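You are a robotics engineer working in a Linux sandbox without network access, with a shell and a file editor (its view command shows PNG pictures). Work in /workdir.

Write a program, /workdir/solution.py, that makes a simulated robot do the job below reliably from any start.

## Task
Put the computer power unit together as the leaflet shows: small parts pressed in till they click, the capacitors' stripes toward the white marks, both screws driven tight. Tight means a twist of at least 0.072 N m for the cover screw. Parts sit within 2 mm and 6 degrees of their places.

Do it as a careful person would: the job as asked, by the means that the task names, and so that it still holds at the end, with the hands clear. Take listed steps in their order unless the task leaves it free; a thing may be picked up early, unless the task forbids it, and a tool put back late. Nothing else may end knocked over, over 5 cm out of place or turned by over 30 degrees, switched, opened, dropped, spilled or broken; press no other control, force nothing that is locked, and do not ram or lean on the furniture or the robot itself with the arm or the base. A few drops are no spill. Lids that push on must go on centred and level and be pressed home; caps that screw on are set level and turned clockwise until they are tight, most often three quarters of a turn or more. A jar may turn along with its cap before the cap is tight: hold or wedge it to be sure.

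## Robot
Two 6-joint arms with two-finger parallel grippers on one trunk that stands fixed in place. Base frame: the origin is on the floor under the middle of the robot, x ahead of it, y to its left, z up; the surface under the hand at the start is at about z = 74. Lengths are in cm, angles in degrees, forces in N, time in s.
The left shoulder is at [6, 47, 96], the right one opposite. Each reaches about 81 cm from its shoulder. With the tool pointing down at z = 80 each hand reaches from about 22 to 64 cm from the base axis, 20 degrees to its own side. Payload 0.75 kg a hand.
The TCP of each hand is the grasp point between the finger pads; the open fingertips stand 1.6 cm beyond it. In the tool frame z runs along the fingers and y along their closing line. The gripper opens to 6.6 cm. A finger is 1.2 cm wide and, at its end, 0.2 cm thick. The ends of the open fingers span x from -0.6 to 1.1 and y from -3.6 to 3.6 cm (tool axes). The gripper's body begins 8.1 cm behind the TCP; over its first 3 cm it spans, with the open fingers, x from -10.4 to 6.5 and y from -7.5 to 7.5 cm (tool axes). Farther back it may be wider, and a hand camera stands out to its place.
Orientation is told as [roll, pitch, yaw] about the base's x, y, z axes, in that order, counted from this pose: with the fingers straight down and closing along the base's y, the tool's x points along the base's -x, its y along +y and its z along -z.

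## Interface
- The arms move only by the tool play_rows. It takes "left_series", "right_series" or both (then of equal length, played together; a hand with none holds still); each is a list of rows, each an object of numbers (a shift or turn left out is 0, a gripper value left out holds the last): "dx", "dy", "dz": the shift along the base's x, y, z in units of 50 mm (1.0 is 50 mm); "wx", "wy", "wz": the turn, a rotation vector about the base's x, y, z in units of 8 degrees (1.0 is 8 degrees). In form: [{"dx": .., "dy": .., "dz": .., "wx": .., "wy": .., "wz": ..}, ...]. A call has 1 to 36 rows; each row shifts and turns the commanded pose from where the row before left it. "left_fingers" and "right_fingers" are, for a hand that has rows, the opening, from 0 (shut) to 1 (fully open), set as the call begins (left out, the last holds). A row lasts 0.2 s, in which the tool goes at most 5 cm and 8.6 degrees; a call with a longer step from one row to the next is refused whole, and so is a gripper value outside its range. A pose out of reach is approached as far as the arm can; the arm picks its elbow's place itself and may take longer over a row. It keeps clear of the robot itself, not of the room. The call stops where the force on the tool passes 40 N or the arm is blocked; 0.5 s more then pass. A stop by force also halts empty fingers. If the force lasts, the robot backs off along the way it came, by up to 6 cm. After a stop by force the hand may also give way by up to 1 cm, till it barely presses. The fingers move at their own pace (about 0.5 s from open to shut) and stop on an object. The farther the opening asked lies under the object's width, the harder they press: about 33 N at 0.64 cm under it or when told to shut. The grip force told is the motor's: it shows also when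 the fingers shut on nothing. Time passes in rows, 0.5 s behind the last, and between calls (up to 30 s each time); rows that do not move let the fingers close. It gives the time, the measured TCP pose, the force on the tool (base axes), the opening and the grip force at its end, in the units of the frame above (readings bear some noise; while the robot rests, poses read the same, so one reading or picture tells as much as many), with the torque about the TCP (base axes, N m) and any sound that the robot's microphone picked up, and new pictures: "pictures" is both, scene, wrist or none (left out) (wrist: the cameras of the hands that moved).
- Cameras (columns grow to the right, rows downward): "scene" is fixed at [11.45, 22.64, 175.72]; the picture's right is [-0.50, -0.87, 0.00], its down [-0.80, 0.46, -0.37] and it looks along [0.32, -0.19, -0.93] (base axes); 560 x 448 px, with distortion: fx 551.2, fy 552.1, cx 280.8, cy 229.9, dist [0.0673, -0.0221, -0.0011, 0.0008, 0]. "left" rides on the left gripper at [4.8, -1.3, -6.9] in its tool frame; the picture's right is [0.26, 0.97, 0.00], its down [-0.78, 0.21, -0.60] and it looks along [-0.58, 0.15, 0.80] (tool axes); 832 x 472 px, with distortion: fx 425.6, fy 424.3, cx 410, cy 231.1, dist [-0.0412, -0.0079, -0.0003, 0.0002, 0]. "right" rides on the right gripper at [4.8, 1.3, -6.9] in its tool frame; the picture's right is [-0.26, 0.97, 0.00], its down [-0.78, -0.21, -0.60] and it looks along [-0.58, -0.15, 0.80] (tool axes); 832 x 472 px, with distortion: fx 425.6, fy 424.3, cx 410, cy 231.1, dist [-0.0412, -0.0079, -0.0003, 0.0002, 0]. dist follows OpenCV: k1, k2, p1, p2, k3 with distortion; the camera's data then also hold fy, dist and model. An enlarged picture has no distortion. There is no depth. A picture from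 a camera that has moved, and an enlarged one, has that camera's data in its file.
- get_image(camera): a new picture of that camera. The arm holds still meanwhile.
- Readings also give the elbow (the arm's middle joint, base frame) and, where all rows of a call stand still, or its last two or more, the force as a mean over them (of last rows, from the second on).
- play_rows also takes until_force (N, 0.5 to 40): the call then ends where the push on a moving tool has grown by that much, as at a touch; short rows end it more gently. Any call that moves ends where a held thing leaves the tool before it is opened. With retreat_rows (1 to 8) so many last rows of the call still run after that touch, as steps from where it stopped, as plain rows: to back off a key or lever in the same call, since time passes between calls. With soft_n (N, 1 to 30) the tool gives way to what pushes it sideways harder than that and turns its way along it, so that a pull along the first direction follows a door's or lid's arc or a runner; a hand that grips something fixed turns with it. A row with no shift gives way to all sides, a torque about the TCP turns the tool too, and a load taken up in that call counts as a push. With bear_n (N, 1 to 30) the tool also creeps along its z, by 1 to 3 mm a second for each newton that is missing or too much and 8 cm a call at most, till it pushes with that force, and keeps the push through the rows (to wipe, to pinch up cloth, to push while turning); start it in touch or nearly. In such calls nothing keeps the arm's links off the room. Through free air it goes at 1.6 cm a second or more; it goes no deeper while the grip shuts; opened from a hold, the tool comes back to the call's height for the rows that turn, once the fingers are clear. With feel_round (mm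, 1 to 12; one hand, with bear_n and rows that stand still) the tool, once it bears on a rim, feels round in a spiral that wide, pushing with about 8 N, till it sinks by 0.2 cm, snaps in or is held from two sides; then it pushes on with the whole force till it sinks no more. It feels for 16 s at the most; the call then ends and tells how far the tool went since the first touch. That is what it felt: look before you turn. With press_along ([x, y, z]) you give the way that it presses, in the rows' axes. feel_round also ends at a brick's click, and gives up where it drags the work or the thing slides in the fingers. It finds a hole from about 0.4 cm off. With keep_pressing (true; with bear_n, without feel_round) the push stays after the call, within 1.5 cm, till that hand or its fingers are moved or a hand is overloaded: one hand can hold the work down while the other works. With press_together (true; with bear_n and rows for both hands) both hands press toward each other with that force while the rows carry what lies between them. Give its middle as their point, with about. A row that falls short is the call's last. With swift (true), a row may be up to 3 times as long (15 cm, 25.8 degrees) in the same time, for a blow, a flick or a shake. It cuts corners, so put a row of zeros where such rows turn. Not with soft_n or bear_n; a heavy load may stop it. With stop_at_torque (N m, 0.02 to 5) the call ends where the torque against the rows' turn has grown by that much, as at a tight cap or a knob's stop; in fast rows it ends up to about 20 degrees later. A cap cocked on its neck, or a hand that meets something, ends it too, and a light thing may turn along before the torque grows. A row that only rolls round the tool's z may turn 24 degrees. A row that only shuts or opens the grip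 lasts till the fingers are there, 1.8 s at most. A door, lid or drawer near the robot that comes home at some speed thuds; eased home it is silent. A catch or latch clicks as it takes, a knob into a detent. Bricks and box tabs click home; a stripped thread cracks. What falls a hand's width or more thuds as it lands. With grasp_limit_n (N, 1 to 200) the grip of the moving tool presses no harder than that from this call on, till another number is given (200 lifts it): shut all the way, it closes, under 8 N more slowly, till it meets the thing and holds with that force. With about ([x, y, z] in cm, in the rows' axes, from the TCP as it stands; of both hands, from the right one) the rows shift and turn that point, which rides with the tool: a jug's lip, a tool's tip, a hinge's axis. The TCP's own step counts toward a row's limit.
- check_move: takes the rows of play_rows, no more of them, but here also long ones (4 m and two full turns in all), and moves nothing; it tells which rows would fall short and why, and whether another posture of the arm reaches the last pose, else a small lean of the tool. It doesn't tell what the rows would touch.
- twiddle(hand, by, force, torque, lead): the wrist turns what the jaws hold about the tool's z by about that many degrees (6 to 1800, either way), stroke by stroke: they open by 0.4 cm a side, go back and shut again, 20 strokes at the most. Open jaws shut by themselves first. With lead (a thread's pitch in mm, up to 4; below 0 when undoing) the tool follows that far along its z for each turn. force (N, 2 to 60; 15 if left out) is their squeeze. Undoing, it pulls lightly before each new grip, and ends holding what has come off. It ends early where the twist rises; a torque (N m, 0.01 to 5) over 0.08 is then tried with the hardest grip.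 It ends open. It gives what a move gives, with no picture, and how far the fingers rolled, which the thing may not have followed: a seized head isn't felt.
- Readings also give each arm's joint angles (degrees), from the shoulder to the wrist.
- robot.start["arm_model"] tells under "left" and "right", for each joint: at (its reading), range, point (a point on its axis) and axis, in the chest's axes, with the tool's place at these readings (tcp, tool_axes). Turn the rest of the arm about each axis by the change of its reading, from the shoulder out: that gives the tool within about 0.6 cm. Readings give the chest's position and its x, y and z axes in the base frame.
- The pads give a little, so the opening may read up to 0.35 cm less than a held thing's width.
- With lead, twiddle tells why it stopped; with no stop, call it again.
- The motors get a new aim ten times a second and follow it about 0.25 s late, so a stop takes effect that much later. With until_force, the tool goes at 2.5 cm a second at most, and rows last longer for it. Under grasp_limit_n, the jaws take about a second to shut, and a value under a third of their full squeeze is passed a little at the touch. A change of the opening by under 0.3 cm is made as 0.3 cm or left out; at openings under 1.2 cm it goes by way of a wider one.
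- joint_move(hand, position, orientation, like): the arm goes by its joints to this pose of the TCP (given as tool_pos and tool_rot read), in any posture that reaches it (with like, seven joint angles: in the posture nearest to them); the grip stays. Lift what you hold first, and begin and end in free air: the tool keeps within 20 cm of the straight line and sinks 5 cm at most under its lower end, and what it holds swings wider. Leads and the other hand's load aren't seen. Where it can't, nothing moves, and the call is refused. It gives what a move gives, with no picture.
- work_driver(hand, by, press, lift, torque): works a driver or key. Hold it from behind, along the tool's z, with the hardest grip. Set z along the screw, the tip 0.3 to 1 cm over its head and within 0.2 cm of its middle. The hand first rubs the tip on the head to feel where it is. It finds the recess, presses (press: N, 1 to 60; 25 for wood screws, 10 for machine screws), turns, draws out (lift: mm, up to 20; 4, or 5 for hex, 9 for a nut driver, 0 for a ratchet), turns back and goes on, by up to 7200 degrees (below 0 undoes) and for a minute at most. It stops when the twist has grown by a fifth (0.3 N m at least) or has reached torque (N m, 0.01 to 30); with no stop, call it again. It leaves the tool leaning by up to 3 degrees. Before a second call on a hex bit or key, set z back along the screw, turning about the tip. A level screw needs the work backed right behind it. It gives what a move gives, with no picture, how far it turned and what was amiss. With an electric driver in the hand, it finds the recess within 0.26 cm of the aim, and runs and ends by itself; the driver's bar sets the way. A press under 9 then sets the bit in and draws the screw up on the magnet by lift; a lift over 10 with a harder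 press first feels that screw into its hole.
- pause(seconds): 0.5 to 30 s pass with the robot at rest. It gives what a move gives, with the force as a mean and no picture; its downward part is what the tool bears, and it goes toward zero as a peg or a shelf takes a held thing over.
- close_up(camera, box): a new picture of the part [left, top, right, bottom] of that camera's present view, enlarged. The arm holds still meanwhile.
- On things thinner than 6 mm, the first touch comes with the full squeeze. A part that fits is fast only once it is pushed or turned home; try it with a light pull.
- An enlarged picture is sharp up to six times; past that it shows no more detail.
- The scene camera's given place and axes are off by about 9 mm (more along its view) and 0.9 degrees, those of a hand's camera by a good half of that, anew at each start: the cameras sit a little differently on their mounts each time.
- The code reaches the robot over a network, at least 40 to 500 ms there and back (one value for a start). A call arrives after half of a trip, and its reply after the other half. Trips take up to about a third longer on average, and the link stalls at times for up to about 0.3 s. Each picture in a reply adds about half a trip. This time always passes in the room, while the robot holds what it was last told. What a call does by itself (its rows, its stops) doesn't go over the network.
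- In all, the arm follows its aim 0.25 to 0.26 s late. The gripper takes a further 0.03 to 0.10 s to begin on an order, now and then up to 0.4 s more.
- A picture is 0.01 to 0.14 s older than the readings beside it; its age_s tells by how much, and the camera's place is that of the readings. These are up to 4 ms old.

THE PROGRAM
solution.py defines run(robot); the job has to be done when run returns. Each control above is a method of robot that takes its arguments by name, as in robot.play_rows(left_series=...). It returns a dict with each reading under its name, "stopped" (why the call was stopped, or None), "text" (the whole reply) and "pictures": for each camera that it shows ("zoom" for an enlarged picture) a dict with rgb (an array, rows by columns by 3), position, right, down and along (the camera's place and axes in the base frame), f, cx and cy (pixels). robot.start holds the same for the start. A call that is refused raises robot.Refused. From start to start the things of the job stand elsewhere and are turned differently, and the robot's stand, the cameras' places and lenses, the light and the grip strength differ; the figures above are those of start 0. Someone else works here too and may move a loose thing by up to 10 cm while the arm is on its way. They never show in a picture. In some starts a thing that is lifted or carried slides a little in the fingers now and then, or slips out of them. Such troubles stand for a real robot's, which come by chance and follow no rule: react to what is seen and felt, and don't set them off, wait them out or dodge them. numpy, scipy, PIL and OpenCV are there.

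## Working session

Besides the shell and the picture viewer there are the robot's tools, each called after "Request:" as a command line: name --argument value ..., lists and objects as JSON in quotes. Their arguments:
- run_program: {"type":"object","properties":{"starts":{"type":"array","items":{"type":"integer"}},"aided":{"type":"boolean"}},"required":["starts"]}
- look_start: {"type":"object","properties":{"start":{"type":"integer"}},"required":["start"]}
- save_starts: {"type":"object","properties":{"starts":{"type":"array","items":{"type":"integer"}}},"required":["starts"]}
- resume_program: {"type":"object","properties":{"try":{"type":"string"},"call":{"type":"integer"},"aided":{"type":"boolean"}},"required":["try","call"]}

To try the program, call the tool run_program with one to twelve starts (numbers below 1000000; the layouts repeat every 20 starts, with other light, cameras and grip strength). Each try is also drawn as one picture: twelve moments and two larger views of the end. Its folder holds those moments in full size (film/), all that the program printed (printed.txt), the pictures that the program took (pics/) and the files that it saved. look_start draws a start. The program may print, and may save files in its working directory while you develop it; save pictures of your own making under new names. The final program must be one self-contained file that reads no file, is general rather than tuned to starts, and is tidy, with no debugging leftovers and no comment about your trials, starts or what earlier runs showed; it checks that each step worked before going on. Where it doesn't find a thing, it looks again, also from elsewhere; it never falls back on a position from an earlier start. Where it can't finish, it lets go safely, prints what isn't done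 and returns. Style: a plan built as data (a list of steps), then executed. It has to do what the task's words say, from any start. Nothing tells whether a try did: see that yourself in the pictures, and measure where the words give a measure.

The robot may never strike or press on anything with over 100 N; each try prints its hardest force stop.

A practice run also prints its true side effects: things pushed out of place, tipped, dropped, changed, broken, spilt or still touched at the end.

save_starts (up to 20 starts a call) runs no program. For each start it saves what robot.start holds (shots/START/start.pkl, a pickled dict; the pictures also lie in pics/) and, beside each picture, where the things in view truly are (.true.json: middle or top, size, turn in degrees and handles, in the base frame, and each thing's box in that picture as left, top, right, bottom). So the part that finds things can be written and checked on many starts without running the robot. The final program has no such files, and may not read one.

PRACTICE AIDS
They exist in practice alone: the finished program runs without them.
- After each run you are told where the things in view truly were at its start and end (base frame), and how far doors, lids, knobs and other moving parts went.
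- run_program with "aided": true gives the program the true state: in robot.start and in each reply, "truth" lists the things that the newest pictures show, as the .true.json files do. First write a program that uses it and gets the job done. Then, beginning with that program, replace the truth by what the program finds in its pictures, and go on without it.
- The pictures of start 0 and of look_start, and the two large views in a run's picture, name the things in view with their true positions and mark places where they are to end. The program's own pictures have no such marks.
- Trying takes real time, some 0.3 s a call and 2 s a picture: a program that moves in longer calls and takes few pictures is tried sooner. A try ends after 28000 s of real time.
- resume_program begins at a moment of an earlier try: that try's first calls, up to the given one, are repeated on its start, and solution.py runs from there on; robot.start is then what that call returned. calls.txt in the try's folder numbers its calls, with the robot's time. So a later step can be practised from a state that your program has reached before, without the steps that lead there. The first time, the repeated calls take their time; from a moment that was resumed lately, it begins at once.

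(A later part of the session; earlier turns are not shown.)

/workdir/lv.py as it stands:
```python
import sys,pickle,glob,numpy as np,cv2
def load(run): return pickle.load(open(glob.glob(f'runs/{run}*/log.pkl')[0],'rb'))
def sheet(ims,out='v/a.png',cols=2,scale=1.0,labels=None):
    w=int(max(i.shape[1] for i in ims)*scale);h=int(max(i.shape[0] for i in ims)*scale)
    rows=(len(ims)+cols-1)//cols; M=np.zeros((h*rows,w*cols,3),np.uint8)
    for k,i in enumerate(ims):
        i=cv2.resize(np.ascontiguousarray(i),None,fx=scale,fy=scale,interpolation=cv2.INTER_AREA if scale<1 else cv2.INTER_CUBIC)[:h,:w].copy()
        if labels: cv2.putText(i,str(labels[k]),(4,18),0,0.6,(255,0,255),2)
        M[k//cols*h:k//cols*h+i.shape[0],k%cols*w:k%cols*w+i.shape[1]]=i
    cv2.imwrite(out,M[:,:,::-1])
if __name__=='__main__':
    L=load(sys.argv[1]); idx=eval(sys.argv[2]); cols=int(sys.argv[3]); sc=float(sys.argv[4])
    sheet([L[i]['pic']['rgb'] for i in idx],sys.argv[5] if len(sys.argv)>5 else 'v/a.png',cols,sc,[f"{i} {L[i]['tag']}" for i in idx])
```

```bash
cd /workdir; cat dev/x17.py; cat src/k_screws.py; cat dev/env.py
```

```text
def extra(a): return [l[:90] for l in a.reply['text'].split('\n') if not l.startswith(('left','right','time','chest','stops so'))]
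def truth(robot):
    T=robot.log[-1][2].get('truth') or []
    return [(t['name'][-6:],t['centre'],t['yaw'],t['tilt']) for t in T if 'screw' in t['name'] and t['centre'][2]>80]
def run(robot):
    robot=Recorder(robot); instrument(robot)
    try:
        S=restore(robot,STATE); name='screw 1'; a=S.arms['right']; L=S.arms['left']
        S.put(name,'cover',S.pose_of('cover')@pose((SCREW_HOLE[0]*-1,SCREW_HOLE[1]*-1,7.76-1.18)),(.03,.03,.03,.5,.5,.5))
        head=lambda: carry(S.pose_of(name),(0,0,HEAD_TOP))
        hold=driver_hold(50); c,az=best_sweep(a,S.terrain(a),S.pose_of('driver')[:3,3],hold,0,5.5)
        spin=turn((az-heading(S.pose_of('driver')[:3,0]))*Z); t=pose(rotation=spin)@hold
        grasp=Grasp(t,np.array([0,0,16.3]),t[:3,1],3.3,0)
        pick(S,a,'driver',grasp); print(pinch_of(grasp),truth(robot))
        S.beliefs['driver']=S.beliefs['driver']._replace(mean=S.beliefs['driver'].mean)
        c,az=best_sweep(a,S.terrain(a),head(),hold,80,3.4); print('sweep',c,az)
        def goal(az,dz):
            inh=S.beliefs['driver'].mean; up=inh[:3,2]; y=unit(Y-up*up[1]); Rr=turn(az*Z)@np.array([np.cross(y,up),y,up])
            return pose(head()+dz*Z-Rr@inh[:3,3],Rr)
        travel(S,a,goal(az,2.0)); see_held(S,a,'driver',grasp,wide=True)
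        S.x=dict(az=az,grasp=tuple(grasp)); snapshot(S,'hover')
        ch=[]
        for z in range(0,360,30):
            v=viewpoints(S,L,head(),28,turn(z*Z)@X+Z)
            if v: ch.append((v[0][0],z,v[0][2]))
        print([(round(c[0],1),c[1]) for c in ch])
        way=lambda c: unit((c[2]@L.mount)[:3,3]-head())
        p,q=min(((p,q) for p in ch for q in ch if way(p)@way(q)<0.8 and p[0]>=q[0]),key=lambda pq:pq[0][0]+pq[1][0])
        def look(wide):
            b=S.beliefs['driver']; tip=S.pose_of('driver')[:3,3]
            f=S.look(L,np.vstack([S.outline_of(name,1.0),tip+3*Z]),wide); print('  drv',np.array(f.support('driver')),np.array(f.support(name)),np.array(f.support('cover')),'moved',S.pose_of('driver')[:3,3]-tip,'tip-head',S.pose_of('driver')[:3,3]-head(),truth(robot))
        b=S.beliefs['driver']; S.beliefs['driver']=b._replace(spread=b.spread+spread_of(.2,.2,.2,.5,.5,.1))
        for c in (p,q): carry_to(S,L,c[2]); look(True)
        tip=lambda: S.beliefs['driver'].mean[:3,3]
        glide(a,goal(az,0.6)); trim(a,goal(az,0.4),tip(),0.1,0.2); look(False); trim(a,goal(az,0.3),tip(),0.05,0.2); look(False)
        snapshot(S,'above')
    except Exception: traceback.print_exc(); snapshot(S,'error')
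    robot.save()
# ---------------------------------------------------------------- screws

SPINS = np.array([pose(rotation=turn(yaw * Z)) for yaw in range(0, 360, 5)])
COVER_TOP, HEAD_TOP = 7.76, 1.56


def best_sweep(arm, terrain, centre, hold, span, opening):
    """The cost and first heading of the handiest clockwise stroke about an upright axis, for a tool pose on that axis."""
    tools = pose(centre) @ SPINS @ hold
    joints, cost = arm.joints_for(tools), stance_costs(arm, terrain, tools, opening, 1.0)
    with np.errstate(invalid='ignore'):
        jump = np.abs(joints - np.roll(joints, 1, 0)).max(1)
        cost = np.where(jump < 20, cost + (jump / 12)**2, np.inf)
    total = np.mean([np.roll(cost, k) for k in range(span // 5 + 1)], 0)
    return total.min(), 5.0 * np.argmin(total)


def driver_hold(lean):
    return pose((0, 0, 16.3), tool_rotation(0, lean)) @ pose(-0.2 * X)
import sys,glob,pickle,time
for _f in sorted(glob.glob('/workdir/src/*.py')): exec(compile(open(_f).read(),_f,'exec'))
exec(open('/workdir/dev/ortho.py').read())
sys.path.insert(0,'/workdir')
from lv import load,sheet
np.set_printoptions(precision=2,suppress=True,linewidth=200)
def campose(p,W): return pose(p['position']-np.array(W),Rotation.from_matrix(np.c_[p['right'],p['down'],p['along']]).as_matrix())
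def readpose(r,h): return pose(r[h+'_tool_pos'],Rotation.from_euler('xyz',r[h+'_tool_rot'],degrees=True).as_matrix()@DOWN)
def loadrec(run):
    d=sorted(glob.glob(f'/workdir/runs/{run}*'))[0]; R=pickle.load(open(d+'/rec.pkl','rb')); R['dir']=d
    R['files']=[f for f in sorted(glob.glob(d+'/pics/*.png'),key=lambda f:int(f.split('/')[-1].split('_')[0])) if not f.split('/')[-1].startswith('000')]
    npic=sum(len(r['pictures']) for n,k,r in R['log']); R['files']=R['files'][len(R['files'])-npic:]
    for c,p in R['start']['pictures'].items() if not R.get('base') else ():
        try: p['rgb']=cv2.imread(f'{d}/pics/000_{c}.png')[:,:,::-1]
        except Exception: pass
    return R
def picof(R,p):
    if isinstance(p,int): p=[q for n,k,r in R['log'] for q in r['pictures'].values()][p]
    return dict(p,rgb=np.ascontiguousarray(cv2.imread(R['files'][p['index']])[:,:,::-1]))
def refit(R,note,S=None):
    """Fit of a recorded look, at its recorded poses."""
    side=note['side']; views=[View(picof(R,i),side,note['mount'],finger_bodies(side,note['gape'],True)) for i in note['pics']]
    bodies=[Body(MESHES['bench'],'world')]+[Body(MESHES[kind_of(n)],n) for n in note['parents']]
    B=[Belief(side,'world',note['poses'][side],spread_of(.1,.1,.1,.5,.5,.5))]+[Belief(n,p,inverse(note['poses'][p])@note['poses'][n],spread_of(.1,.1,.1,2,2,2)) for n,p in note['parents'].items()]
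    return Fit(views,bodies,note['poses'],B)
def looks(R): return [n for n in R['notes'] if n['tag']=='look']
def mont(ims,cols,out='/workdir/v/a.png',w=None):
    w=w or 1200//cols; ims=[cv2.resize(i,(w,w*i.shape[0]//i.shape[1]),interpolation=cv2.INTER_AREA) for i in ims]; h=max(i.shape[0] for i in ims)
    ims=[np.pad(i,((0,h-i.shape[0]),(0,0),(0,0))) for i in ims]; ims+=[ims[0]*0]*(-len(ims)%cols)
    cv2.imwrite(out,np.vstack([np.hstack(ims[i:i+cols]) for i in range(0,len(ims),cols)])[:,:,::-1])
def shown(R,note,k=-1,dots=True):
    f=refit(R,note).draw()
    for d in f.drawings: d.match(f.poses,4*d.view.zoom); d.pull(f.poses,f.names,0.8)
    return overlay(f.drawings[k],f.poses) if dots else f.views[k].rgb
```

```bash
cd /workdir; cat src/a_geom.py src/b_mesh.py src/c_models.py
```

```text
import itertools
import math

import cv2
import numpy as np
from scipy.spatial.transform import Rotation

# ---------------------------------------------------------------- geometry
# Lengths are in cm and angles in degrees; a pose is a 4 x 4 matrix.

X, Y, Z = np.eye(3)


def turn(vector):
    """Rotation matrix of a rotation vector."""
    return cv2.Rodrigues(np.radians(np.asarray(vector, float)))[0]


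def turn_vector(matrix):
    return Rotation.from_matrix(matrix[:3, :3]).as_rotvec(degrees=True)


def pose(position=(0, 0, 0), rotation=None):
    result = np.eye(4)
    result[:3, 3] = position
    if rotation is not None:
        result[:3, :3] = rotation
    return result


def inverse(p):
    return pose(-p[:3, :3].T @ p[:3, 3], p[:3, :3].T)


def carry(p, points):
    return np.asarray(points, float) @ p[:3, :3].T + p[:3, 3]


def shifted(p, shift):
    return pose(p[:3, 3] + shift, p[:3, :3])


def nudged(p, step):
    """The pose shifted by step[:3] and turned about its own origin by step[3:]."""
    return pose(p[:3, 3] + step[:3], turn(step[3:]) @ p[:3, :3])


def gap(a, b):
    """The step that takes pose a to pose b."""
    return np.r_[b[:3, 3] - a[:3, 3], turn_vector(b[:3, :3] @ a[:3, :3].T)]


def norm(vector):
    return float(np.linalg.norm(vector))


def unit(vector):
    return np.asarray(vector, float) / max(norm(vector), 1e-12)


def wrapped(angle):
    return (angle + 180.0) % 360.0 - 180.0


def heading(vector):
    return math.degrees(math.atan2(vector[1], vector[0]))


DOWN = turn(180 * Y)


def tool_rotation(yaw, lean=0.0, roll=0.0):
    """Fingers down, turned by yaw; a lean over 0 lowers the camera's side."""
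    return turn(yaw * Z) @ turn(-lean * Y) @ turn(roll * X) @ DOWN


# ---------------------------------------------------------------- kinematics

UPPER_ARM, UPPER_ARM_BEND, FOREARM, HAND = 30.585, 11.227, 30.0, 19.97
JOINT_LOW = np.array([-175.0, -104.0, 2.0, -175.0, -105.0, -175.0])
JOINT_HIGH = np.array([175.0, 70.0, 178.0, 175.0, 126.0, 175.0])


class Kinematics:
    """Joint angles to tool pose and back, for one arm."""

    def __init__(self, shoulder, sense):
        self.shoulder = np.asarray(shoulder, float)
        self.sense = sense

    def chain(self, q):
        """The tool pose, and the point and axis of each joint."""
        s = self.sense
        base = turn(s * q[0] * Z)
        elbow = self.shoulder + UPPER_ARM * base @ turn((q[1] + UPPER_ARM_BEND) * Y)[:, 2]
        fore = base @ turn((q[1] + q[2]) * Y) @ turn(s * q[3] * Z)
        wrist = elbow + FOREARM * fore[:, 2]
        tool = fore @ turn(q[4] * Y) @ turn(s * q[5] * Z)
        points = np.array([self.shoulder, self.shoulder, elbow, wrist, wrist, wrist])
        axes = np.array([s * Z, base[:, 1], base[:, 1], s * fore[:, 2], fore[:, 1], s * tool[:, 2]])
        return pose(wrist + HAND * tool[:, 2], tool), points, axes

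    def forward(self, q):
        return self.chain(q)[0]

    def jacobian(self, q):
        tool, points, axes = self.chain(q)
        return np.vstack([np.radians(np.cross(axes, tool[:3, 3] - points)).T, axes.T])

    def backward(self, tools):
        """Joint angles with the elbow up for a pose or a stack of poses; NaN where out of reach."""
        wrist = tools[..., :3, 3] - HAND * tools[..., :3, 2] - self.shoulder
        reach = np.linalg.norm(wrist, axis=-1)
        reach = np.where((reach > 8.0) & (reach < UPPER_ARM + FOREARM), reach, np.nan)
        swing = np.arctan2(wrist[..., 1], wrist[..., 0])
        slope = np.arccos(wrist[..., 2] / reach)
        upper = slope - np.arccos((UPPER_ARM**2 + reach**2 - FOREARM**2) / (2 * UPPER_ARM * reach))
        lower = slope + np.arccos((FOREARM**2 + reach**2 - UPPER_ARM**2) / (2 * FOREARM * reach))
        outward = np.stack([np.cos(swing), np.sin(swing), 0 * swing], -1)
        along = outward * np.sin(lower)[..., None] + Z * np.cos(lower)[..., None]
        across = np.cross(Z, outward)
        rest = np.stack([np.cross(across, along), across, along], -2) @ tools[..., :3, :3]
        bend = np.arccos(np.clip(rest[..., 2, 2], -1, 1))
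        twist = np.arctan2(rest[..., 1, 2], rest[..., 0, 2])
        roll = np.arctan2(rest[..., 2, 1], -rest[..., 2, 0])
        upper = upper - np.radians(UPPER_ARM_BEND)
        s = self.sense
        return np.degrees(np.stack([s * swing, upper, lower - upper, s * twist, bend, s * roll], -1))
from scipy.spatial import ConvexHull

# ---------------------------------------------------------------- shapes
# A solid is (vertices, triangles, paint). A paint is a colour and whether it
# looks alike in every light, which bare metal does not.

PAINTS = {
    'brown': (100, 79, 66, True), 'grey': (160, 160, 160, True), 'black': (30, 30, 31, True),
    'slate': (62, 62, 66, True), 'ochre': (160, 115, 45, True), 'yellow': (205, 170, 30, True),
    'ivory': (205, 200, 182, True), 'white': (215, 215, 215, True), 'blue': (34, 46, 88, True),
    'green': (40, 95, 50, True), 'orange': (215, 105, 45, True), 'red': (170, 35, 30, True),
    'copper': (145, 114, 42, True), 'line': (135, 115, 98, True), 'table': (140, 140, 138, False),
    'steel': (150, 150, 150, False), 'brass': (170, 125, 40, False), 'hole': (60, 55, 50, False),
    'silver': (150, 145, 140, False), 'zinc': (112, 108, 104, False), 'label': (125, 122, 115, False),
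}


def hull(points, paint):
    points = np.asarray(points, float)
    shell = ConvexHull(points)
    faces = shell.simplices.copy()
    a, b, c = (points[faces[:, k]] for k in range(3))
    inward = np.einsum('ij,ij->i', np.cross(b - a, c - a), shell.equations[:, :3]) < 0
    faces[inward] = faces[inward, ::-1]
    return [(points, faces, paint)]


def corners(xs, ys, zs):
    return np.array([(x, y, z) for x in xs for y in ys for z in zs], float)


CUBE_FACES = hull(corners((0, 1), (0, 1), (0, 1)), None)[0][1]


def box(xs, ys, zs, paint):
    return [(corners(xs, ys, zs), CUBE_FACES, paint)]


def rounded_box(xs, ys, zs, radius, paint):
    spans = np.array([xs, ys, zs], float)
    core = corners(*(spans + [radius, -radius]))
    fan = np.array([X, Y, Z, unit(X + Y), unit(X + Z), unit(Y + Z), unit(X + Y + Z)])
    return hull(np.vstack([c + radius * fan * s for c, s in zip(core, corners(*[(-1, 1)] * 3))]), paint)


def lathe(profile, paint, at=(0, 0, 0), sides=24):
    """A turned shape; its (radius, z) profile runs outward along the bottom, then up."""
    angles = np.arange(sides) * 2 * np.pi / sides
    points = np.array([(r * np.cos(a), r * np.sin(a), z) for r, z in profile for a in angles])
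    faces = []
    for level in range(len(profile) - 1):
        for k in range(sides):
            a, b = level * sides + k, level * sides + (k + 1) % sides
            if profile[level][0] > 0:
                faces.append((a, b, b + sides))
            if profile[level + 1][0] > 0:
                faces.append((a, b + sides, a + sides))
    return [(points + at, np.array(faces), paint)]


def post(x, y, radius, zs, paint, sides=24):
    return lathe([(0, zs[0]), (radius, zs[0]), (radius, zs[1]), (0, zs[1])], paint, (x, y, 0), sides)


def patch(points, paint):
    """A flat convex mark, seen from the side on which its points run anticlockwise."""
    return [(np.asarray(points, float), np.array([(0, k, k + 1) for k in range(1, len(points) - 1)]), paint)]


def sheet_at(xs, ys, z, paint):
    return patch(corners(xs, ys, [z])[[0, 2, 3, 1]], paint)


def dot(x, y, z, radius, paint):
    angles = np.arange(20) * np.pi / 10
    return patch(np.c_[x + radius * np.cos(angles), y + radius * np.sin(angles), np.full(20, z)], paint)


def placed(solids, position=(0, 0, 0), rotation=(0, 0, 0)):
    where = pose(position, turn(rotation))
    return [(carry(where, points), faces, paint) for points, faces, paint in solids]


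def twice(solids):
    """The solids, and a copy turned half round the z axis."""
    return solids + placed(solids, rotation=180 * Z)


class Mesh:
    """Solids joined into arrays, with the two faces that meet at each edge."""

    def __init__(self, solids):
        starts = np.cumsum([0] + [len(s[0]) for s in solids])
        self.points = np.vstack([s[0] for s in solids])
        self.faces = np.vstack([s[1] + start for s, start in zip(solids, starts)])
        self.paint = np.concatenate([[list(PAINTS).index(s[2])] * len(s[1]) for s in solids])
        a, b, c = (self.points[self.faces[:, k]] for k in range(3))
        normals = np.cross(b - a, c - a)
        self.normals = normals / np.maximum(np.linalg.norm(normals, axis=1, keepdims=True), 1e-12)
        pairs = np.sort(np.vstack([self.faces[:, [0, 1]], self.faces[:, [1, 2]], self.faces[:, [2, 0]]]), axis=1)
        owners = np.tile(np.arange(len(self.faces)), 3)
        edges, first, counts = np.unique(pairs, axis=0, return_index=True, return_counts=True)
        last = len(pairs) - 1 - np.unique(pairs[::-1], axis=0, return_index=True)[1]
        sides = np.c_[owners[first], owners[last]]
        flatness = np.einsum('ij,ij->i', self.normals[sides[:, 0]], self.normals[sides[:, 1]])
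        keep = (counts == 1) | (flatness < 0.9999)
        self.edges, self.sides = edges[keep], sides[keep]
        self.sharp = ((counts == 1) | (flatness < 0.66))[keep]
        self.middle = (self.points.min(0) + self.points.max(0)) / 2
        self.radius = float(np.linalg.norm(self.points - self.middle, axis=1).max())
# ---------------------------------------------------------------- the kit
# The world's origin is the middle of the work board's top, with x away from the
# robot. Each part is drawn as it stands in the finished unit.


BOARD_HOLES = [(-5.61, 4.05), (-5.61, -4.05), (1.83, 4.05), (5.61, -4.05)]
BOARD_SEAT = (0, 0.64, 1.06)
RINGS = [(4.35, 2.67), (4.35, -0.84)]
CHOKE_SOCKET = (-0.57, 2.96)
CARD_SLOT = (-3.38, -0.93)
FUSE_CLIPS = (-5.29, 1.37)
SCREW_HOLE = (-4.81, 6.43)
SPARE_RINGS = [(-5.99, 13.96), (-5.99, 19.97)]
SPARE_SOCKET = (-6.0, 26.5)
SCREW_STANDS = [(-9.01, -13.5), (-9.01, -18.5)]
DRIVER_STAND = (-9.03, -30.99)
FAN_SLOT = (-2.21, -5.99)


def flared_ring(at, foot, top, height, paint):
    """A ring; foot and top give its inner and outer radius."""
    return lathe([(foot[1], 0), (top[1], height), (top[0], height), (foot[0], 0)], paint, (*at, 0))


def tray(at, levels, paint):
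    """An oblong socket; levels give half sizes and height, up the outside and down the inside."""
    points = np.array([(sx * a, sy * b, z) for a, b, z in levels for sx, sy in ((1, -1), (1, 1), (-1, 1), (-1, -1))])
    faces = [(len(points) - 4, len(points) - 3, len(points) - 2), (len(points) - 4, len(points) - 2, len(points) - 1)]
    for a in range(len(points) - 4):
        b = a // 4 * 4 + (a + 1) % 4
        faces += [(a, b, b + 4), (a, b + 4, a + 4)]
    return [(points + (*at, 0), np.array(faces), paint)]


def leaf(half_width, levels, paint):
    """A bent strip; levels give its inner x, outer x and height."""
    return [solid for low, high in zip(levels, levels[1:]) for solid in
            hull([(x, y, level[2]) for level in (low, high) for x in level[:2] for y in (-half_width, half_width)], paint)]


def mirrored(solids):
    return [(points * (1, -1, 1), faces[:, ::-1], paint) for points, faces, paint in solids]


def bench_solids():
    solids = box((-15, 15), (-38, 38), (-1.15, 0), 'brown')
    solids += twice(sheet_at((14.16, 14.25), (-36, 36), 0.01, 'line'))
    solids += twice(sheet_at((-13, 13), (37.15, 37.25), 0.01, 'line'))
    fence = box((7.37, 8.07), (-7.57, 7.57), (0, 0.54), 'grey')
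    fence += box((-8.08, 8.08), (7.62, 8.32), (0, 0.47), 'grey')
    solids += placed(twice(fence), (1, 0, 0))
    for at in SPARE_RINGS:
        solids += flared_ring(at, (1.16, 1.35), (1.3, 1.43), 0.4, 'grey')
    solids += tray(SPARE_SOCKET, [(1.46, 1.07, 0), (1.47, 1.08, 0.68), (1.47, 1.08, 0.68), (1.22, 0.78, 0.22)], 'grey')
    bracket = box((4.07, 4.38), (0.52, 1.63), (0, 0.78), 'grey') + box((3.26, 4.38), (1.33, 1.63), (0, 0.78), 'grey')
    solids += placed(twice(bracket + mirrored(bracket)), (6.03, 27.99, 0))
    for at in SCREW_STANDS:
        solids += flared_ring(at, (0.22, 0.51), (0.22, 0.66), 0.64, 'grey')
    solids += flared_ring(DRIVER_STAND, (0.59, 1.29), (0.76, 1.3), 7.54, 'grey')
    clip = twice(leaf(0.25, [(0.39, 0.52, 0), (0.39, 0.52, 1.11), (0.45, 0.55, 1.36)], 'steel'))
    stop = leaf(0.31, [(1.72, 1.82, 0), (1.72, 1.82, 1.24), (1.75, 1.85, 1.37)], 'steel')
    solids += placed(twice(placed(clip, (0, 1.3, 0)) + placed(stop, rotation=90 * Z)), (-11.49, 17, 0))
    wall = leaf(1.42, [(0.36, 0.59, 0), (0.36, 0.59, 1.88)], 'grey')
    stop = leaf(0.43, [(1.74, 1.97, 0), (1.74, 1.97, 0.75)], 'grey')
    return solids + placed(twice(wall + placed(stop, rotation=90 * Z)), (-11.51, 26.51, 0))


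def case_solids():
    solids = box((-7.21, 7.21), (-7.3, 7.3), (0, 0.19), 'steel')
    outline = [(6.94, 0), (6.94, 7.72), (6.61, 8.31)]
    solids += twice(hull([(s * x, y, z) for x, z in outline for s in (-1, 1) for y in (7.29, 7.51)], 'steel'))
    solids += sheet_at((-6.52, 6.52), (-4.26, 5.53), 0.27, 'ivory')
    for x, y in BOARD_HOLES:
        peg = [(0.46, 0.32), (0.46, 0.92), (0.2, 0.92), (0.2, 1.52), (0.08, 1.87), (0, 1.87)]
        solids += lathe(peg, 'white', (x, y + BOARD_SEAT[1], 0), 12)
    tab = placed(box((-0.9, 0.9), (-0.91, 0.82), (-0.200, 0), 'steel') + dot(0, 0, 0.01, 0.27, 'hole'), (0, 0, 8.29))
    solids += twice(placed(tab, (*SCREW_HOLE, 0)))
    guide = placed(leaf(1.38, [(4.11, 4.32, 0.14), (4.11, 4.32, 4.43), (4.2, 4.38, 4.92)], 'black'), (0, -0.01, 0))
    lip = leaf(0.53, [(1.44, 1.62, 0.23), (1.44, 1.62, 4.57), (1.5, 1.64, 4.97)], 'black')
    guide += placed(lip, (3.83, 0, 0), 90 * Z)
    solids += placed(guide + [(p * (-1, 1, 1), f[:, ::-1], c) for p, f, c in guide], (*FAN_SLOT, 0))
    solids += rounded_box((3.04, 6.2), (-7.75, -5.6), (2.04, 4.4), 0.19, 'black')
    return solids + box((3.84, 5.38), (-7.8, -7.53), (5.37, 6.38), 'red')


def board_solids():
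    solids = box((-6.15, 6.15), (-4.6, 4.6), (-0.26, 0), 'ochre')
    for x, y in BOARD_HOLES:
        solids += dot(x, y, 0.01, 0.24, 'hole')
    for x, y in RINGS:
        solids += patch([(x - 1.33, y, 0.01), (x - 2.18, y + 0.75, 0.01), (x - 2.18, y - 0.75, 0.01)], 'white')
        solids += flared_ring((x, y), (1.19, 1.32), (1.24, 1.36), 0.47, 'black')
    solids += tray(CHOKE_SOCKET, [(1.38, 0.91, 0), (1.41, 1.01, 0.63), (1.41, 0.9, 0.63), (1.18, 0.76, 0.06)], 'ivory')
    solids += tray(CARD_SLOT, [(0.39, 1.77, 0), (0.42, 1.92, 0.71), (0.42, 1.92, 0.71), (0.13, 1.72, 0.05)], 'ivory')
    clip = twice(leaf(0.25, [(0.38, 0.51, 0), (0.38, 0.51, 1.12), (0.44, 0.53, 1.32)], 'brass'))
    stop = leaf(0.3, [(1.71, 1.81, 0), (1.71, 1.81, 1.0), (1.74, 1.83, 1.24)], 'brass')
    solids += placed(twice(placed(clip, (0, 1.3, 0)) + placed(stop, rotation=90 * Z)), (*FUSE_CLIPS, 0))
    solids += rounded_box((-1.55, 1.37), (-1.75, 0.47), (0.53, 3.93), 0.150, 'yellow')
    solids += rounded_box((-1.22, 0.98), (-2.12, 0.83), (0.24, 3.86), 0.100, 'slate')
    solids += box((-1.36, 1.16), (-2.13, 0.76), (0, 0.42), 'black')
    solids += box((-4.57, 4.66), (-3.83, -3.55), (0, 4.22), 'steel')
    for x in np.linspace(-4.48, 4.58, 12):
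        solids += box((x - 0.090, x + 0.090), (-4.54, -3.86), (0, 4.2), 'steel')
    for x in (-1.21, 1.22):
        solids += box((x - 0.48, x + 0.48), (-3.51, -3.18), (0.31, 2.01), 'black')
    for x, y in ((-5.29, -1.84), (-4.99, -2.84)):
        solids += post(x, y, 0.35, (0, 0.82), 'blue', 16) + dot(x, y, 1.12, 0.38, 'silver')
    return solids


def fuse_solids():
    end = post(0, 0, 0.32, (0.98, 1.71), 'steel', 16)
    solids = post(0, 0, 0.31, (-0.98, 0.98), 'ivory', 16) + end + placed(end, rotation=180 * X)
    return placed(solids, rotation=90 * X)


def choke_solids():
    angles = np.linspace(-np.pi, np.pi, 11)
    ring = lathe([(0.88 + 0.48 * np.cos(a), 0.53 * np.sin(a)) for a in angles], 'copper', sides=20)
    return box((-1.1, 1.1), (-0.71, 0.71), (0, 0.6), 'black') + placed(ring, (0, 0, 1.95), 90 * X)


def card_solids():
    solids = box((-0.09, 0.09), (-1.8, 1.8), (0.61, 4.63), 'green') + box((-0.09, 0.09), (-1.76, 1.76), (0, 0.61), 'brass')
    for y in (-0.8, 0.8):
        for z in (1.88, 3.7):
            solids += box((-0.26, 0.26), (y - 0.49, y + 0.49), (z - 0.39, z + 0.39), 'black')
    return solids


def capacitor_solids():
    profile = [(0, 0), (0.99, 0), (1.08, 0.1), (1.08, 3.89), (1.03, 3.99), (0, 3.99)]
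    arc = [turn(angle * Z) @ -X for angle in np.linspace(-23.5, 23.5, 5)]
    stripe = [radius * way + z * Z for way in arc for radius, z in ((1.110, 0.3), (1.110, 4.030), (0.76, 0.3), (0.76, 4.030))]
    return lathe(profile, 'blue', sides=32) + dot(0, 0, 4.01, 0.79, 'silver') + hull(stripe, 'grey')


def fan_solids():
    outline = [(sx * (3.61 + 0.38 * np.cos(a)), y, 4.02 + sz * (3.61 + 0.38 * np.sin(a)))
               for sx in (-1, 1) for sz in (-1, 1) for a in np.linspace(0, np.pi / 2, 5) for y in (-1.26, 1.26)]
    return hull(outline, 'black') + placed(dot(0, 0, 1.31, 1.26, 'orange'), (0, 0, 4.09), -90 * X)


def cover_solids():
    solids = placed(box((-7.19, 7.19), (-7.81, 7.81), (-0.150, 0), 'slate') + twice(dot(*SCREW_HOLE, 0.01, 0.3, 'hole')), (0, 0, 7.76))
    side = box((7.09, 7.21), (-7.5, 7.5), (0, 7.700), 'slate')
    side += patch([(7.250, -5.03, 1.45), (7.250, 5.03, 1.45), (7.250, 5.03, 6.48), (7.250, -5.03, 6.48)], 'label')
    for y in np.linspace(-3.26, 3.26, 12):
        solids += sheet_at((-1.46, 1.46), (y - 0.130, y + 0.130), 9.260, 'black')
    return solids + twice(side) + rounded_box((-2.08, 2.08), (-4.16, 4.16), (7.600, 9.250), 0.150, 'slate')


def screw_solids():
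    return lathe([(0, 0), (0.19, 0), (0.23, 0.06), (0.23, 1.18), (0.44, 1.18), (0.44, 1.46), (0.34, 1.56), (0, 1.56)], 'zinc')


def driver_solids():
    solids = lathe([(0, 0), (0.29, 0.8), (0.29, 10.16)], 'steel', sides=12)
    solids += lathe([(0, 10.28), (0.94, 10.28), (1.32, 10.93), (1.19, 12.69)], 'orange')
    solids += lathe([(1.16, 12.67), (1.37, 13.17), (1.67, 15.29), (1.67, 18.63)], 'black')
    return solids + lathe([(1.65, 18.61), (1.76, 19.11), (1.49, 19.93), (0.97, 20.39), (0, 20.65)], 'orange')


def finger_solids():
    """The finger on the tool's +y side, with its tip on the plane y = 0."""
    tip = [(-0.2, 0, 1.600), (0.800, 0, 1.600), (-0.2, 0.16, 1.600), (0.800, 0.16, 1.600)]
    root = [(-2.01, 0.5, -3.600), (2.01, 0.49, -3.600)]
    root += [(-1.900, 2.300, -3.600), (1.82, 2.48, -3.600)]
    return hull(tip + root, 'black')


def knuckle_solids():
    root = corners((-2.000, 2.000), (0.500, 2.400), [-3.600])
    return hull(np.vstack([root, corners((-2.800, 2.800), (0.550, 3.200), (-7, -4.500))]), 'black')
```

```bash
cd /workdir; cat src/d_vision.py
```

```text
from collections import namedtuple

# ---------------------------------------------------------------- seeing
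# Things are found by drawing their meshes as a camera should see them and moving
# them until the drawn edges lie on the edges in the picture.

# A mesh that rides on the pose named frame; a blind one only hides what is behind it.
Body = namedtuple('Body', 'mesh frame offset blind', defaults=(np.eye(4), False))
# A belief that frame lies at mean, relative to parent; spread is the covariance in the parent's axes.
Belief = namedtuple('Belief', 'frame parent mean spread')

OPPONENT = np.array([[0.3, 0.3, 0.3], [1.0, 0.0, -1.0], [0.58, -1.16, 0.58]], np.float32)
PAINT_RGB = np.array([paint[:3] for paint in PAINTS.values()], np.float32)
PAINT_SURE = np.array([paint[3] for paint in PAINTS.values()])


def tones(rgb):
    """Brightness and two hues on a log scale, where casts and shadows are mere offsets."""
    return np.log(np.asarray(rgb, np.float32) + 14.0) @ OPPONENT.T


def look_up(image, pixels):
    flat = np.asarray(pixels, np.float32).reshape(-1, 2)
    padded = np.zeros((-(-len(flat) // 4096) * 4096 or 4096, 2), np.float32)
    padded[:len(flat)] = flat
    values = cv2.remap(image, padded.reshape(-1, 4096, 2), None, cv2.INTER_LINEAR, borderMode=cv2.BORDER_REPLICATE)
    return values.reshape(len(padded), -1)[:len(flat)].reshape(pixels.shape[:-1] + image.shape[2:])


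def spread_of(*deviations):
    return np.diag(np.square(np.asarray(deviations, float)))


def both(rotation):
    return np.kron(np.eye(2), rotation[:3, :3])


def lever(arm):
    """Takes a step about one point to the same step about a point arm away."""
    result = np.eye(6)
    result[:3, 3:] = np.radians(np.cross(np.eye(3), arm).T)
    return result


class View:
    """A picture without distortion, from a camera that rides at mount on the pose named frame."""

    def __init__(self, picture, frame, mount, bodies=()):
        self.frame, self.mount, self.bodies = frame, mount, list(bodies)
        self.f, self.centre = float(picture['f']), np.array([picture['cx'], picture['cy']], float)
        self.rgb = np.ascontiguousarray(picture['rgb'])
        self.height, self.width = self.rgb.shape[:2]
        self.zoom = math.sqrt(self.f / 425)
        if 'dist' in picture:
            lens = np.array([[self.f, 0, self.centre[0]], [0, picture['fy'], self.centre[1]], [0, 0, 1]])
            ideal = np.array([[self.f, 0, self.centre[0]], [0, self.f, self.centre[1]], [0, 0, 1]])
            maps = cv2.initUndistortRectifyMap(lens, np.asarray(picture['dist'], float), None, ideal,
                                               (self.width, self.height), cv2.CV_32FC1)
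            self.rgb = cv2.remap(self.rgb, *maps, cv2.INTER_CUBIC, borderMode=cv2.BORDER_REPLICATE)
        self.tones = tones(cv2.GaussianBlur(self.rgb.astype(np.float32), (0, 0), 0.7))

    def camera(self, poses):
        return poses[self.frame] @ self.mount

    def pixels(self, local):
        return self.f * local[..., :2] / np.maximum(local[..., 2:], 0.05) + self.centre

    def project(self, poses, points):
        return self.pixels(carry(inverse(self.camera(poses)), points))

    def on_level(self, poses, pixels, height):
        """Where the rays through these pixels meet a level plane."""
        camera = self.camera(poses)
        pixels = np.asarray(pixels, float)
        rays = np.concatenate([(pixels - self.centre) / self.f, np.ones(pixels.shape[:-1] + (1,))], -1) @ camera[:3, :3].T
        return camera[:3, 3] + rays * ((height - camera[2, 3]) / np.minimum(rays[..., 2:], -1e-3))

    def holds(self, pixels, margin=0):
        return ((pixels >= margin) & (pixels <= (self.width - 1 - margin, self.height - 1 - margin))).all(-1)


def ranges(starts, counts):
    """The runs start, start + 1, ... joined, and the run that each number belongs to."""
    run = np.repeat(np.arange(len(counts)), counts)
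    return np.arange(len(run)) + np.repeat(starts - np.cumsum(counts) + counts, counts), run


def rasterize(view, triangles):
    """Index (-1 for none) and depth of the nearest triangle at each pixel."""
    width, height = view.width, view.height
    seen = view.pixels(triangles)
    ahead = triangles[..., 2].min(1) > 0.05
    low, high = seen.min(1), seen.max(1)
    top = np.where(ahead, np.clip(np.ceil(low[:, 1]), 0, height), 0).astype(int)
    bottom = np.where(ahead, np.clip(np.floor(high[:, 1]) + 1, 0, height), height).astype(int)
    borders = np.cross(np.roll(triangles, -1, 1), np.roll(triangles, -2, 1))
    volume = np.einsum('ij,ij->i', triangles[:, 0], borders[:, 0])
    shown = (volume < -1e-9) & (triangles[..., 2].max(1) > 0.05) & ~(ahead & ((high[:, 0] < 0) | (low[:, 0] > width)))
    borders /= np.where(shown, volume, 1.0)[:, None, None]
    rows, face = ranges(top, np.where(shown, bottom - top, 0))
    slope = borders[face, :, 0] / view.f
    level = (borders[face, :, 1] * ((rows - view.centre[1]) / view.f)[:, None] + borders[face, :, 2]
             - slope * view.centre[0])
    slope = np.where(np.abs(slope) < 1e-12, 1e-12, slope)
    crossing = -level / slope
    left = np.clip(np.ceil(np.where(slope > 0, crossing, -1e9).max(1) - 1e-6), 0, width).astype(int)
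    right = np.clip(np.floor(np.where(slope < 0, crossing, 1e9).min(1) + 1e-6) + 1, 0, width).astype(int)
    columns, span = ranges(left, np.maximum(right - left, 0))
    nearness = slope.sum(1)[span] * columns + level.sum(1)[span]
    keys = np.zeros(width * height, np.int64)
    np.maximum.at(keys, (rows * width)[span] + columns, ((nearness * 1e9).astype(np.int64) << 20) + face[span] + 1)
    keys = keys.reshape(height, width)
    return (keys & 0xFFFFF) - 1, 1e9 / np.maximum(keys >> 20, 1e5)


class Drawing:
    """What a view should show, with points sampled along the edges that are in plain sight."""

    def __init__(self, view, bodies, poses, spacing=5.0):
        bodies = bodies + view.bodies
        self.view, self.bodies = view, bodies
        to_camera = inverse(view.camera(poses))
        places = [poses[body.frame] @ body.offset for body in bodies]
        points = [carry(to_camera @ place, body.mesh.points) for body, place in zip(bodies, places)]
        triangles = [p[body.mesh.faces] for body, p in zip(bodies, points)]
        face, self.depth = rasterize(view, np.vstack(triangles))
        upward = np.concatenate([body.mesh.normals @ place[2, :3] for body, place in zip(bodies, places)] + [[1.0]])
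        paint = np.concatenate([body.mesh.paint for body in bodies] + [[list(PAINTS).index('table')]])
        owner = np.repeat(np.r_[np.arange(len(bodies)), -1], [len(t) for t in triangles] + [1])
        self.face_rgb = PAINT_RGB[paint] * (0.62 + 0.38 * np.clip(upward, -0.3, 1.0))[:, None]
        self.face, self.owner, self.paint = face, owner[face], paint[face]
        blind = np.array([body.blind for body in bodies] + [False])
        self.hidden = cv2.dilate(blind[self.owner].astype(np.uint8), np.ones((7, 7), np.uint8)) > 0

        found = [self.sample(k, points[k], triangles[k], spacing) for k, body in enumerate(bodies) if not body.blind]
        body, edge, part, local, direction = (np.concatenate(column) for column in zip(*found))
        at = view.pixels(local)
        along = view.pixels(local + 0.01 * direction) - at
        normal = along[:, ::-1] * (1, -1) / np.maximum(np.linalg.norm(along, axis=1, keepdims=True), 1e-9)
        beside = np.rint(at[:, None] + normal[:, None] * np.array([-2.6, -1.1, 1.1, 2.6])[:, None]).astype(int)
        column, row = beside[..., 0], beside[..., 1]
        faces = face[row, column]
        shade = tones(self.face_rgb)[faces]
        contrast = (shade[:, 2] + shade[:, 3] - shade[:, 0] - shade[:, 1]) / 2
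        strength = np.linalg.norm(contrast, axis=1)
        paints = paint[faces]
        depths = self.depth[row[:, 1:3], column[:, 1:3]]
        stepped = np.abs(depths[:, 0] - depths[:, 1]) > 0.4
        keep = ((depths.max(1) > local[:, 2] * (1 - 2.5 / view.f) - 0.04)
                & (owner[faces[:, 1:3]] == body[:, None]).any(1) & ~self.hidden[row, column].any(1)
                & (paints[:, 0] == paints[:, 1]) & (paints[:, 2] == paints[:, 3])
                & ((strength > 0.08) | stepped))
        unlike = paints[:, 1] != paints[:, 2]
        sure = PAINT_SURE[paints[:, 1:3]].all(1)
        self.trust = np.where(unlike, np.where(sure, 1.0, 0.7), 0.35)[keep]
        self.signed = (sure & (strength > np.where(unlike, 0.15, 0.25)))[keep]
        self.contrast = (np.where(strength[:, None] > 0.08, contrast, X) / np.maximum(strength, 0.08)[:, None])[keep]
        self.contrast /= np.linalg.norm(self.contrast, axis=1, keepdims=True)
        self.body, self.edge, self.part, self.normal = body[keep], edge[keep], part[keep], normal[keep]
        self.frames = np.array([b.frame for b in bodies])[self.body]
        self.anchored = local[keep]
        for frame in set(self.frames):
            mine = self.frames == frame
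            self.anchored[mine] = carry(inverse(to_camera @ poses[frame]), self.anchored[mine])
        self.targets = self.scores = self.fit = None

    def sample(self, index, points, triangles, spacing):
        mesh, view = self.bodies[index].mesh, self.view
        facing = np.einsum('ij,ij->i', np.cross(triangles[:, 1], triangles[:, 2]), triangles[:, 0]) < 0
        sides = facing[mesh.sides]
        edges = np.flatnonzero(np.where(mesh.sharp, sides.any(1), sides[:, 0] != sides[:, 1]))
        a, b = points[mesh.edges[edges, 0]], points[mesh.edges[edges, 1]]
        length = np.linalg.norm(view.pixels(a) - view.pixels(b), axis=1) / spacing
        counts = np.minimum(np.floor(length + (edges * 0.618) % 1), 600).astype(int)
        step, run = ranges(np.zeros(len(edges), int), counts)
        part = (step + 0.5) / counts[run]
        local = a[run] + part[:, None] * (b - a)[run]
        keep = (local[:, 2] > 1.0) & view.holds(view.pixels(local), 5)
        direction = (b - a) / np.maximum(np.linalg.norm(b - a, axis=1, keepdims=True), 1e-9)
        return np.full(keep.sum(), index), edges[run][keep], part[keep], local[keep], direction[run][keep]

    def image(self):
        return self.face_rgb[self.face]

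    def locate(self, poses):
        """The edge points in the world, in the camera's axes and in the picture."""
        world = np.empty_like(self.anchored)
        for frame in set(self.frames):
            mine = self.frames == frame
            world[mine] = carry(poses[frame], self.anchored[mine])
        local = carry(inverse(self.view.camera(poses)), world)
        return world, local, self.view.pixels(local)

    def share(self, frame):
        """For each point: 1 if it rides on the frame, -1 if the camera does, 0 if both or neither."""
        return (self.frames == frame).astype(float) - (self.view.frame == frame)

    def drift(self, poses, local):
        """How each point moves in the picture for a shift in the world."""
        axes = self.view.camera(poses)[:3, :3].T
        return (axes[:2] - (local[:, :2] / local[:, 2:])[:, :, None] * axes[2]) * (self.view.f / local[:, 2])[:, None, None]

    def match(self, poses, reach):
        """Note the likeliest edges in the picture within reach pixels across each point."""
        at = self.locate(poses)[2]
        steps = np.arange(-int(reach) - 2, int(reach) + 3)
        line = at[:, None] + self.normal[:, None] * steps[:, None]
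        along = 1.6 * self.normal[:, None, ::-1] * (1, -1)
        profile = look_up(self.view.tones, np.stack([line - along, line, line + along])).mean(0)
        change = profile[:, 2:] - profile[:, :-2]
        size = np.linalg.norm(change, axis=2)
        agreed = np.einsum('ijk,ik->ij', change, self.contrast)
        response = np.where(self.signed[:, None], agreed - 0.3 * np.sqrt(np.maximum(size**2 - agreed**2, 0)), size)
        before, here, after = response[:, :-2], response[:, 1:-1], response[:, 2:]
        peaks = np.where((here >= before) & (here > after), here - np.where(self.signed, 0.015, 0.03)[:, None], 0)
        best = np.argsort(-peaks, axis=1)[:, :4]
        before, here, after, peaks = (np.take_along_axis(v, best, 1) for v in (before, here, after, peaks))
        offset = steps[2:-2][best] + np.clip((after - before) / np.maximum(2 * (2 * here - before - after), 1e-6), -0.5, 0.5)
        self.targets = np.einsum('ij,ij->i', at, self.normal)[:, None] + offset
        peaks = np.maximum(peaks, 0) * self.view.holds(at, 2)[:, None]
        self.scores = peaks / (peaks + 0.08)

    def pull(self, poses, names, blur):
        """Normal equations of this view for the free poses, with matches weighed at blur pixels."""
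        world, local, at = self.locate(poses)
        misses = self.targets - np.einsum('ij,ij->i', at, self.normal)[:, None]
        width = np.hypot(blur * self.view.zoom, 0.015 * self.view.f / local[:, 2])
        shares = self.scores**2 * np.exp(-0.5 * (misses / width[:, None])**2)
        total = shares.sum(1)
        self.fit = total / (total + 0.06)
        self.miss = (shares * misses).sum(1) / np.maximum(total, 1e-12)
        weight = self.trust * self.fit
        crowd = np.bincount(self.body, weight, len(self.bodies))[self.body]
        self.weight = 0.25 * weight / (1.0 + crowd / 60.0) / width**2
        across = np.einsum('ij,ijk->ik', self.normal, self.drift(poses, local))
        rows = np.hstack([self.share(name)[:, None] * np.c_[across, np.radians(np.cross(world - poses[name][:3, 3], across))]
                          for name in names])
        return rows.T @ (rows * self.weight[:, None]), rows.T @ (self.weight * self.miss)


def belief_pull(belief, poses, names):
    """The miss of a belief and its change with each free pose, in the parent's axes."""
    parent, child = poses[belief.parent], poses[belief.frame]
    axes = both(parent).T
    rows = np.zeros((6, 6 * len(names)))
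    for k, name in enumerate(names):
        if name == belief.frame:
            rows[:, 6 * k:6 * k + 6] = axes
        elif name == belief.parent:
            rows[:, 6 * k:6 * k + 6] = -axes @ lever(child[:3, 3] - parent[:3, 3])
    return axes @ gap(child, parent @ belief.mean), rows


class Fit:
    """Poses that best explain some views, given beliefs about the free ones."""

    def __init__(self, views, bodies, poses, beliefs):
        self.views, self.bodies, self.poses, self.beliefs = views, bodies, dict(poses), beliefs
        self.names = list(dict.fromkeys(belief.frame for belief in beliefs))
        self.drawings, self.spread = [], None

    def draw(self):
        self.drawings = [Drawing(view, self.bodies, self.poses) for view in self.views]
        return self

    def equations(self, blur=None):
        matrix, vector = np.zeros((6 * len(self.names),) * 2), np.zeros(6 * len(self.names))
        for belief in self.beliefs:
            miss, rows = belief_pull(belief, self.poses, self.names)
            weighed = rows.T @ np.linalg.inv(belief.spread)
            matrix, vector = matrix + weighed @ rows, vector + weighed @ miss
        for drawing in self.drawings if blur else ():
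            more = drawing.pull(self.poses, self.names, blur)
            matrix, vector = matrix + more[0], vector + more[1]
        return matrix, vector

    def move(self, step):
        for name, part in zip(self.names, step.reshape(-1, 6)):
            self.poses[name] = nudged(self.poses[name], part)

    def carry_along(self, frame, moved):
        """Put a frame at a new pose, together with the frames that rest on it."""
        change = moved @ inverse(self.poses[frame])
        for name in self.riders(frame):
            self.poses[name] = change @ self.poses[name]

    def riders(self, frame):
        return [frame] + [name for b in self.beliefs if b.parent == frame for name in self.riders(b.frame)]

    def settle(self, reach, finest=0.8):
        for drawing in self.drawings:
            drawing.match(self.poses, reach * drawing.view.zoom)
        for blur in np.geomspace(max(reach / 2.5, finest), max(finest, reach / 10), 8):
            matrix, vector = self.equations(blur)
            self.move(np.linalg.solve(matrix, vector))
        self.spread = np.linalg.inv(matrix)
        return self

    def refine(self, *reaches):
        for reach in reaches:
            self.draw().settle(reach)
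        return self

    def search(self, frame, spread, scales=(6.0, 3.0), tries=1500):
        """Move one pose to the best of many drawn at random, comparing blurred pictures."""
        random = np.random.default_rng(0)
        for scale in scales:
            probes = [self.probe(drawing, frame, scale) for drawing in self.draw().drawings]
            probes = [probe for probe in probes if len(probe[1])]
            if not probes:
                break
            weights = np.linalg.inv(spread)
            steps = random.multivariate_normal(np.zeros(6), spread, tries)
            steps[0] = 0
            for shrink in (0.3, 0.15, 0.07, 0.0):
                score = sum(self.likeness(steps, *probe) for probe in probes) / len(probes)
                score -= 0.002 * np.einsum('ij,jk,ik->i', steps, weights, steps)
                best = steps[np.argsort(-score)[:20]]
                steps = np.vstack([best, np.repeat(best, tries // 40, 0)])
                steps[20:] += shrink * random.multivariate_normal(np.zeros(6), spread, len(steps) - 20)
            self.carry_along(frame, nudged(self.poses[frame], best[0]))
            spread = spread * 0.16
        return self

    def probe(self, drawing, frame, scale):
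        def slopes(image):
            soft = cv2.GaussianBlur(cv2.resize(image, None, fx=0.5, fy=0.5, interpolation=cv2.INTER_AREA), (0, 0), scale / 2)
            slope = np.dstack([cv2.Sobel(soft, cv2.CV_32F, 1, 0), cv2.Sobel(soft, cv2.CV_32F, 0, 1)]) * scale / 8
            return slope / (np.linalg.norm(slope, axis=2, keepdims=True) + 0.06)

        world, local, at = drawing.locate(self.poses)
        share = sum(drawing.share(name) for name in self.riders(frame))
        drift = drawing.drift(self.poses, local) * share[:, None, None]
        motion = np.concatenate([drift, np.radians(np.cross((world - self.poses[frame][:3, 3])[:, None], drift))], 2)
        moving = np.flatnonzero(share)
        moving = moving[::max(1, len(moving) // 400)]
        expected = slopes(tones(drawing.image()))[tuple((at[moving, ::-1] / 2).astype(int).T)]
        seen = np.pad(slopes(drawing.view.tones), ((1, 1), (1, 1), (0, 0)))
        return seen, at[moving], motion[moving], expected * drawing.trust[moving, None]

    @staticmethod
    def likeness(steps, seen, at, motion, expected):
        moved = (at.ravel() + steps @ motion.reshape(-1, 6).T).reshape(len(steps), -1, 2) / 2 + 1.25
        column = np.clip(moved[..., 0], 0, seen.shape[1] - 1).astype(int)
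        row = np.clip(moved[..., 1], 0, seen.shape[0] - 1).astype(int)
        return np.einsum('ijk,jk->i', seen[row, column], expected) / max(np.square(expected).sum(), 1e-6)

    def support(self, *frames):
        """Which share of the edges of some frames' bodies (or of all) was found, and how many there are."""
        found = count = 0.0
        for drawing in self.drawings:
            mine = np.isin(drawing.frames, frames, invert=not frames)
            found += (drawing.trust * drawing.fit)[mine].sum()
            count += drawing.trust[mine].sum()
        return found / max(count, 1.0), count

    def belief(self, frame, parent='world'):
        """What is now known of a frame, relative to a parent."""
        mean = inverse(self.poses[parent]) @ self.poses[frame]
        rows = belief_pull(Belief(frame, parent, mean, None), self.poses, self.names)[1]
        return Belief(frame, parent, mean, rows @ self.spread @ rows.T)
```

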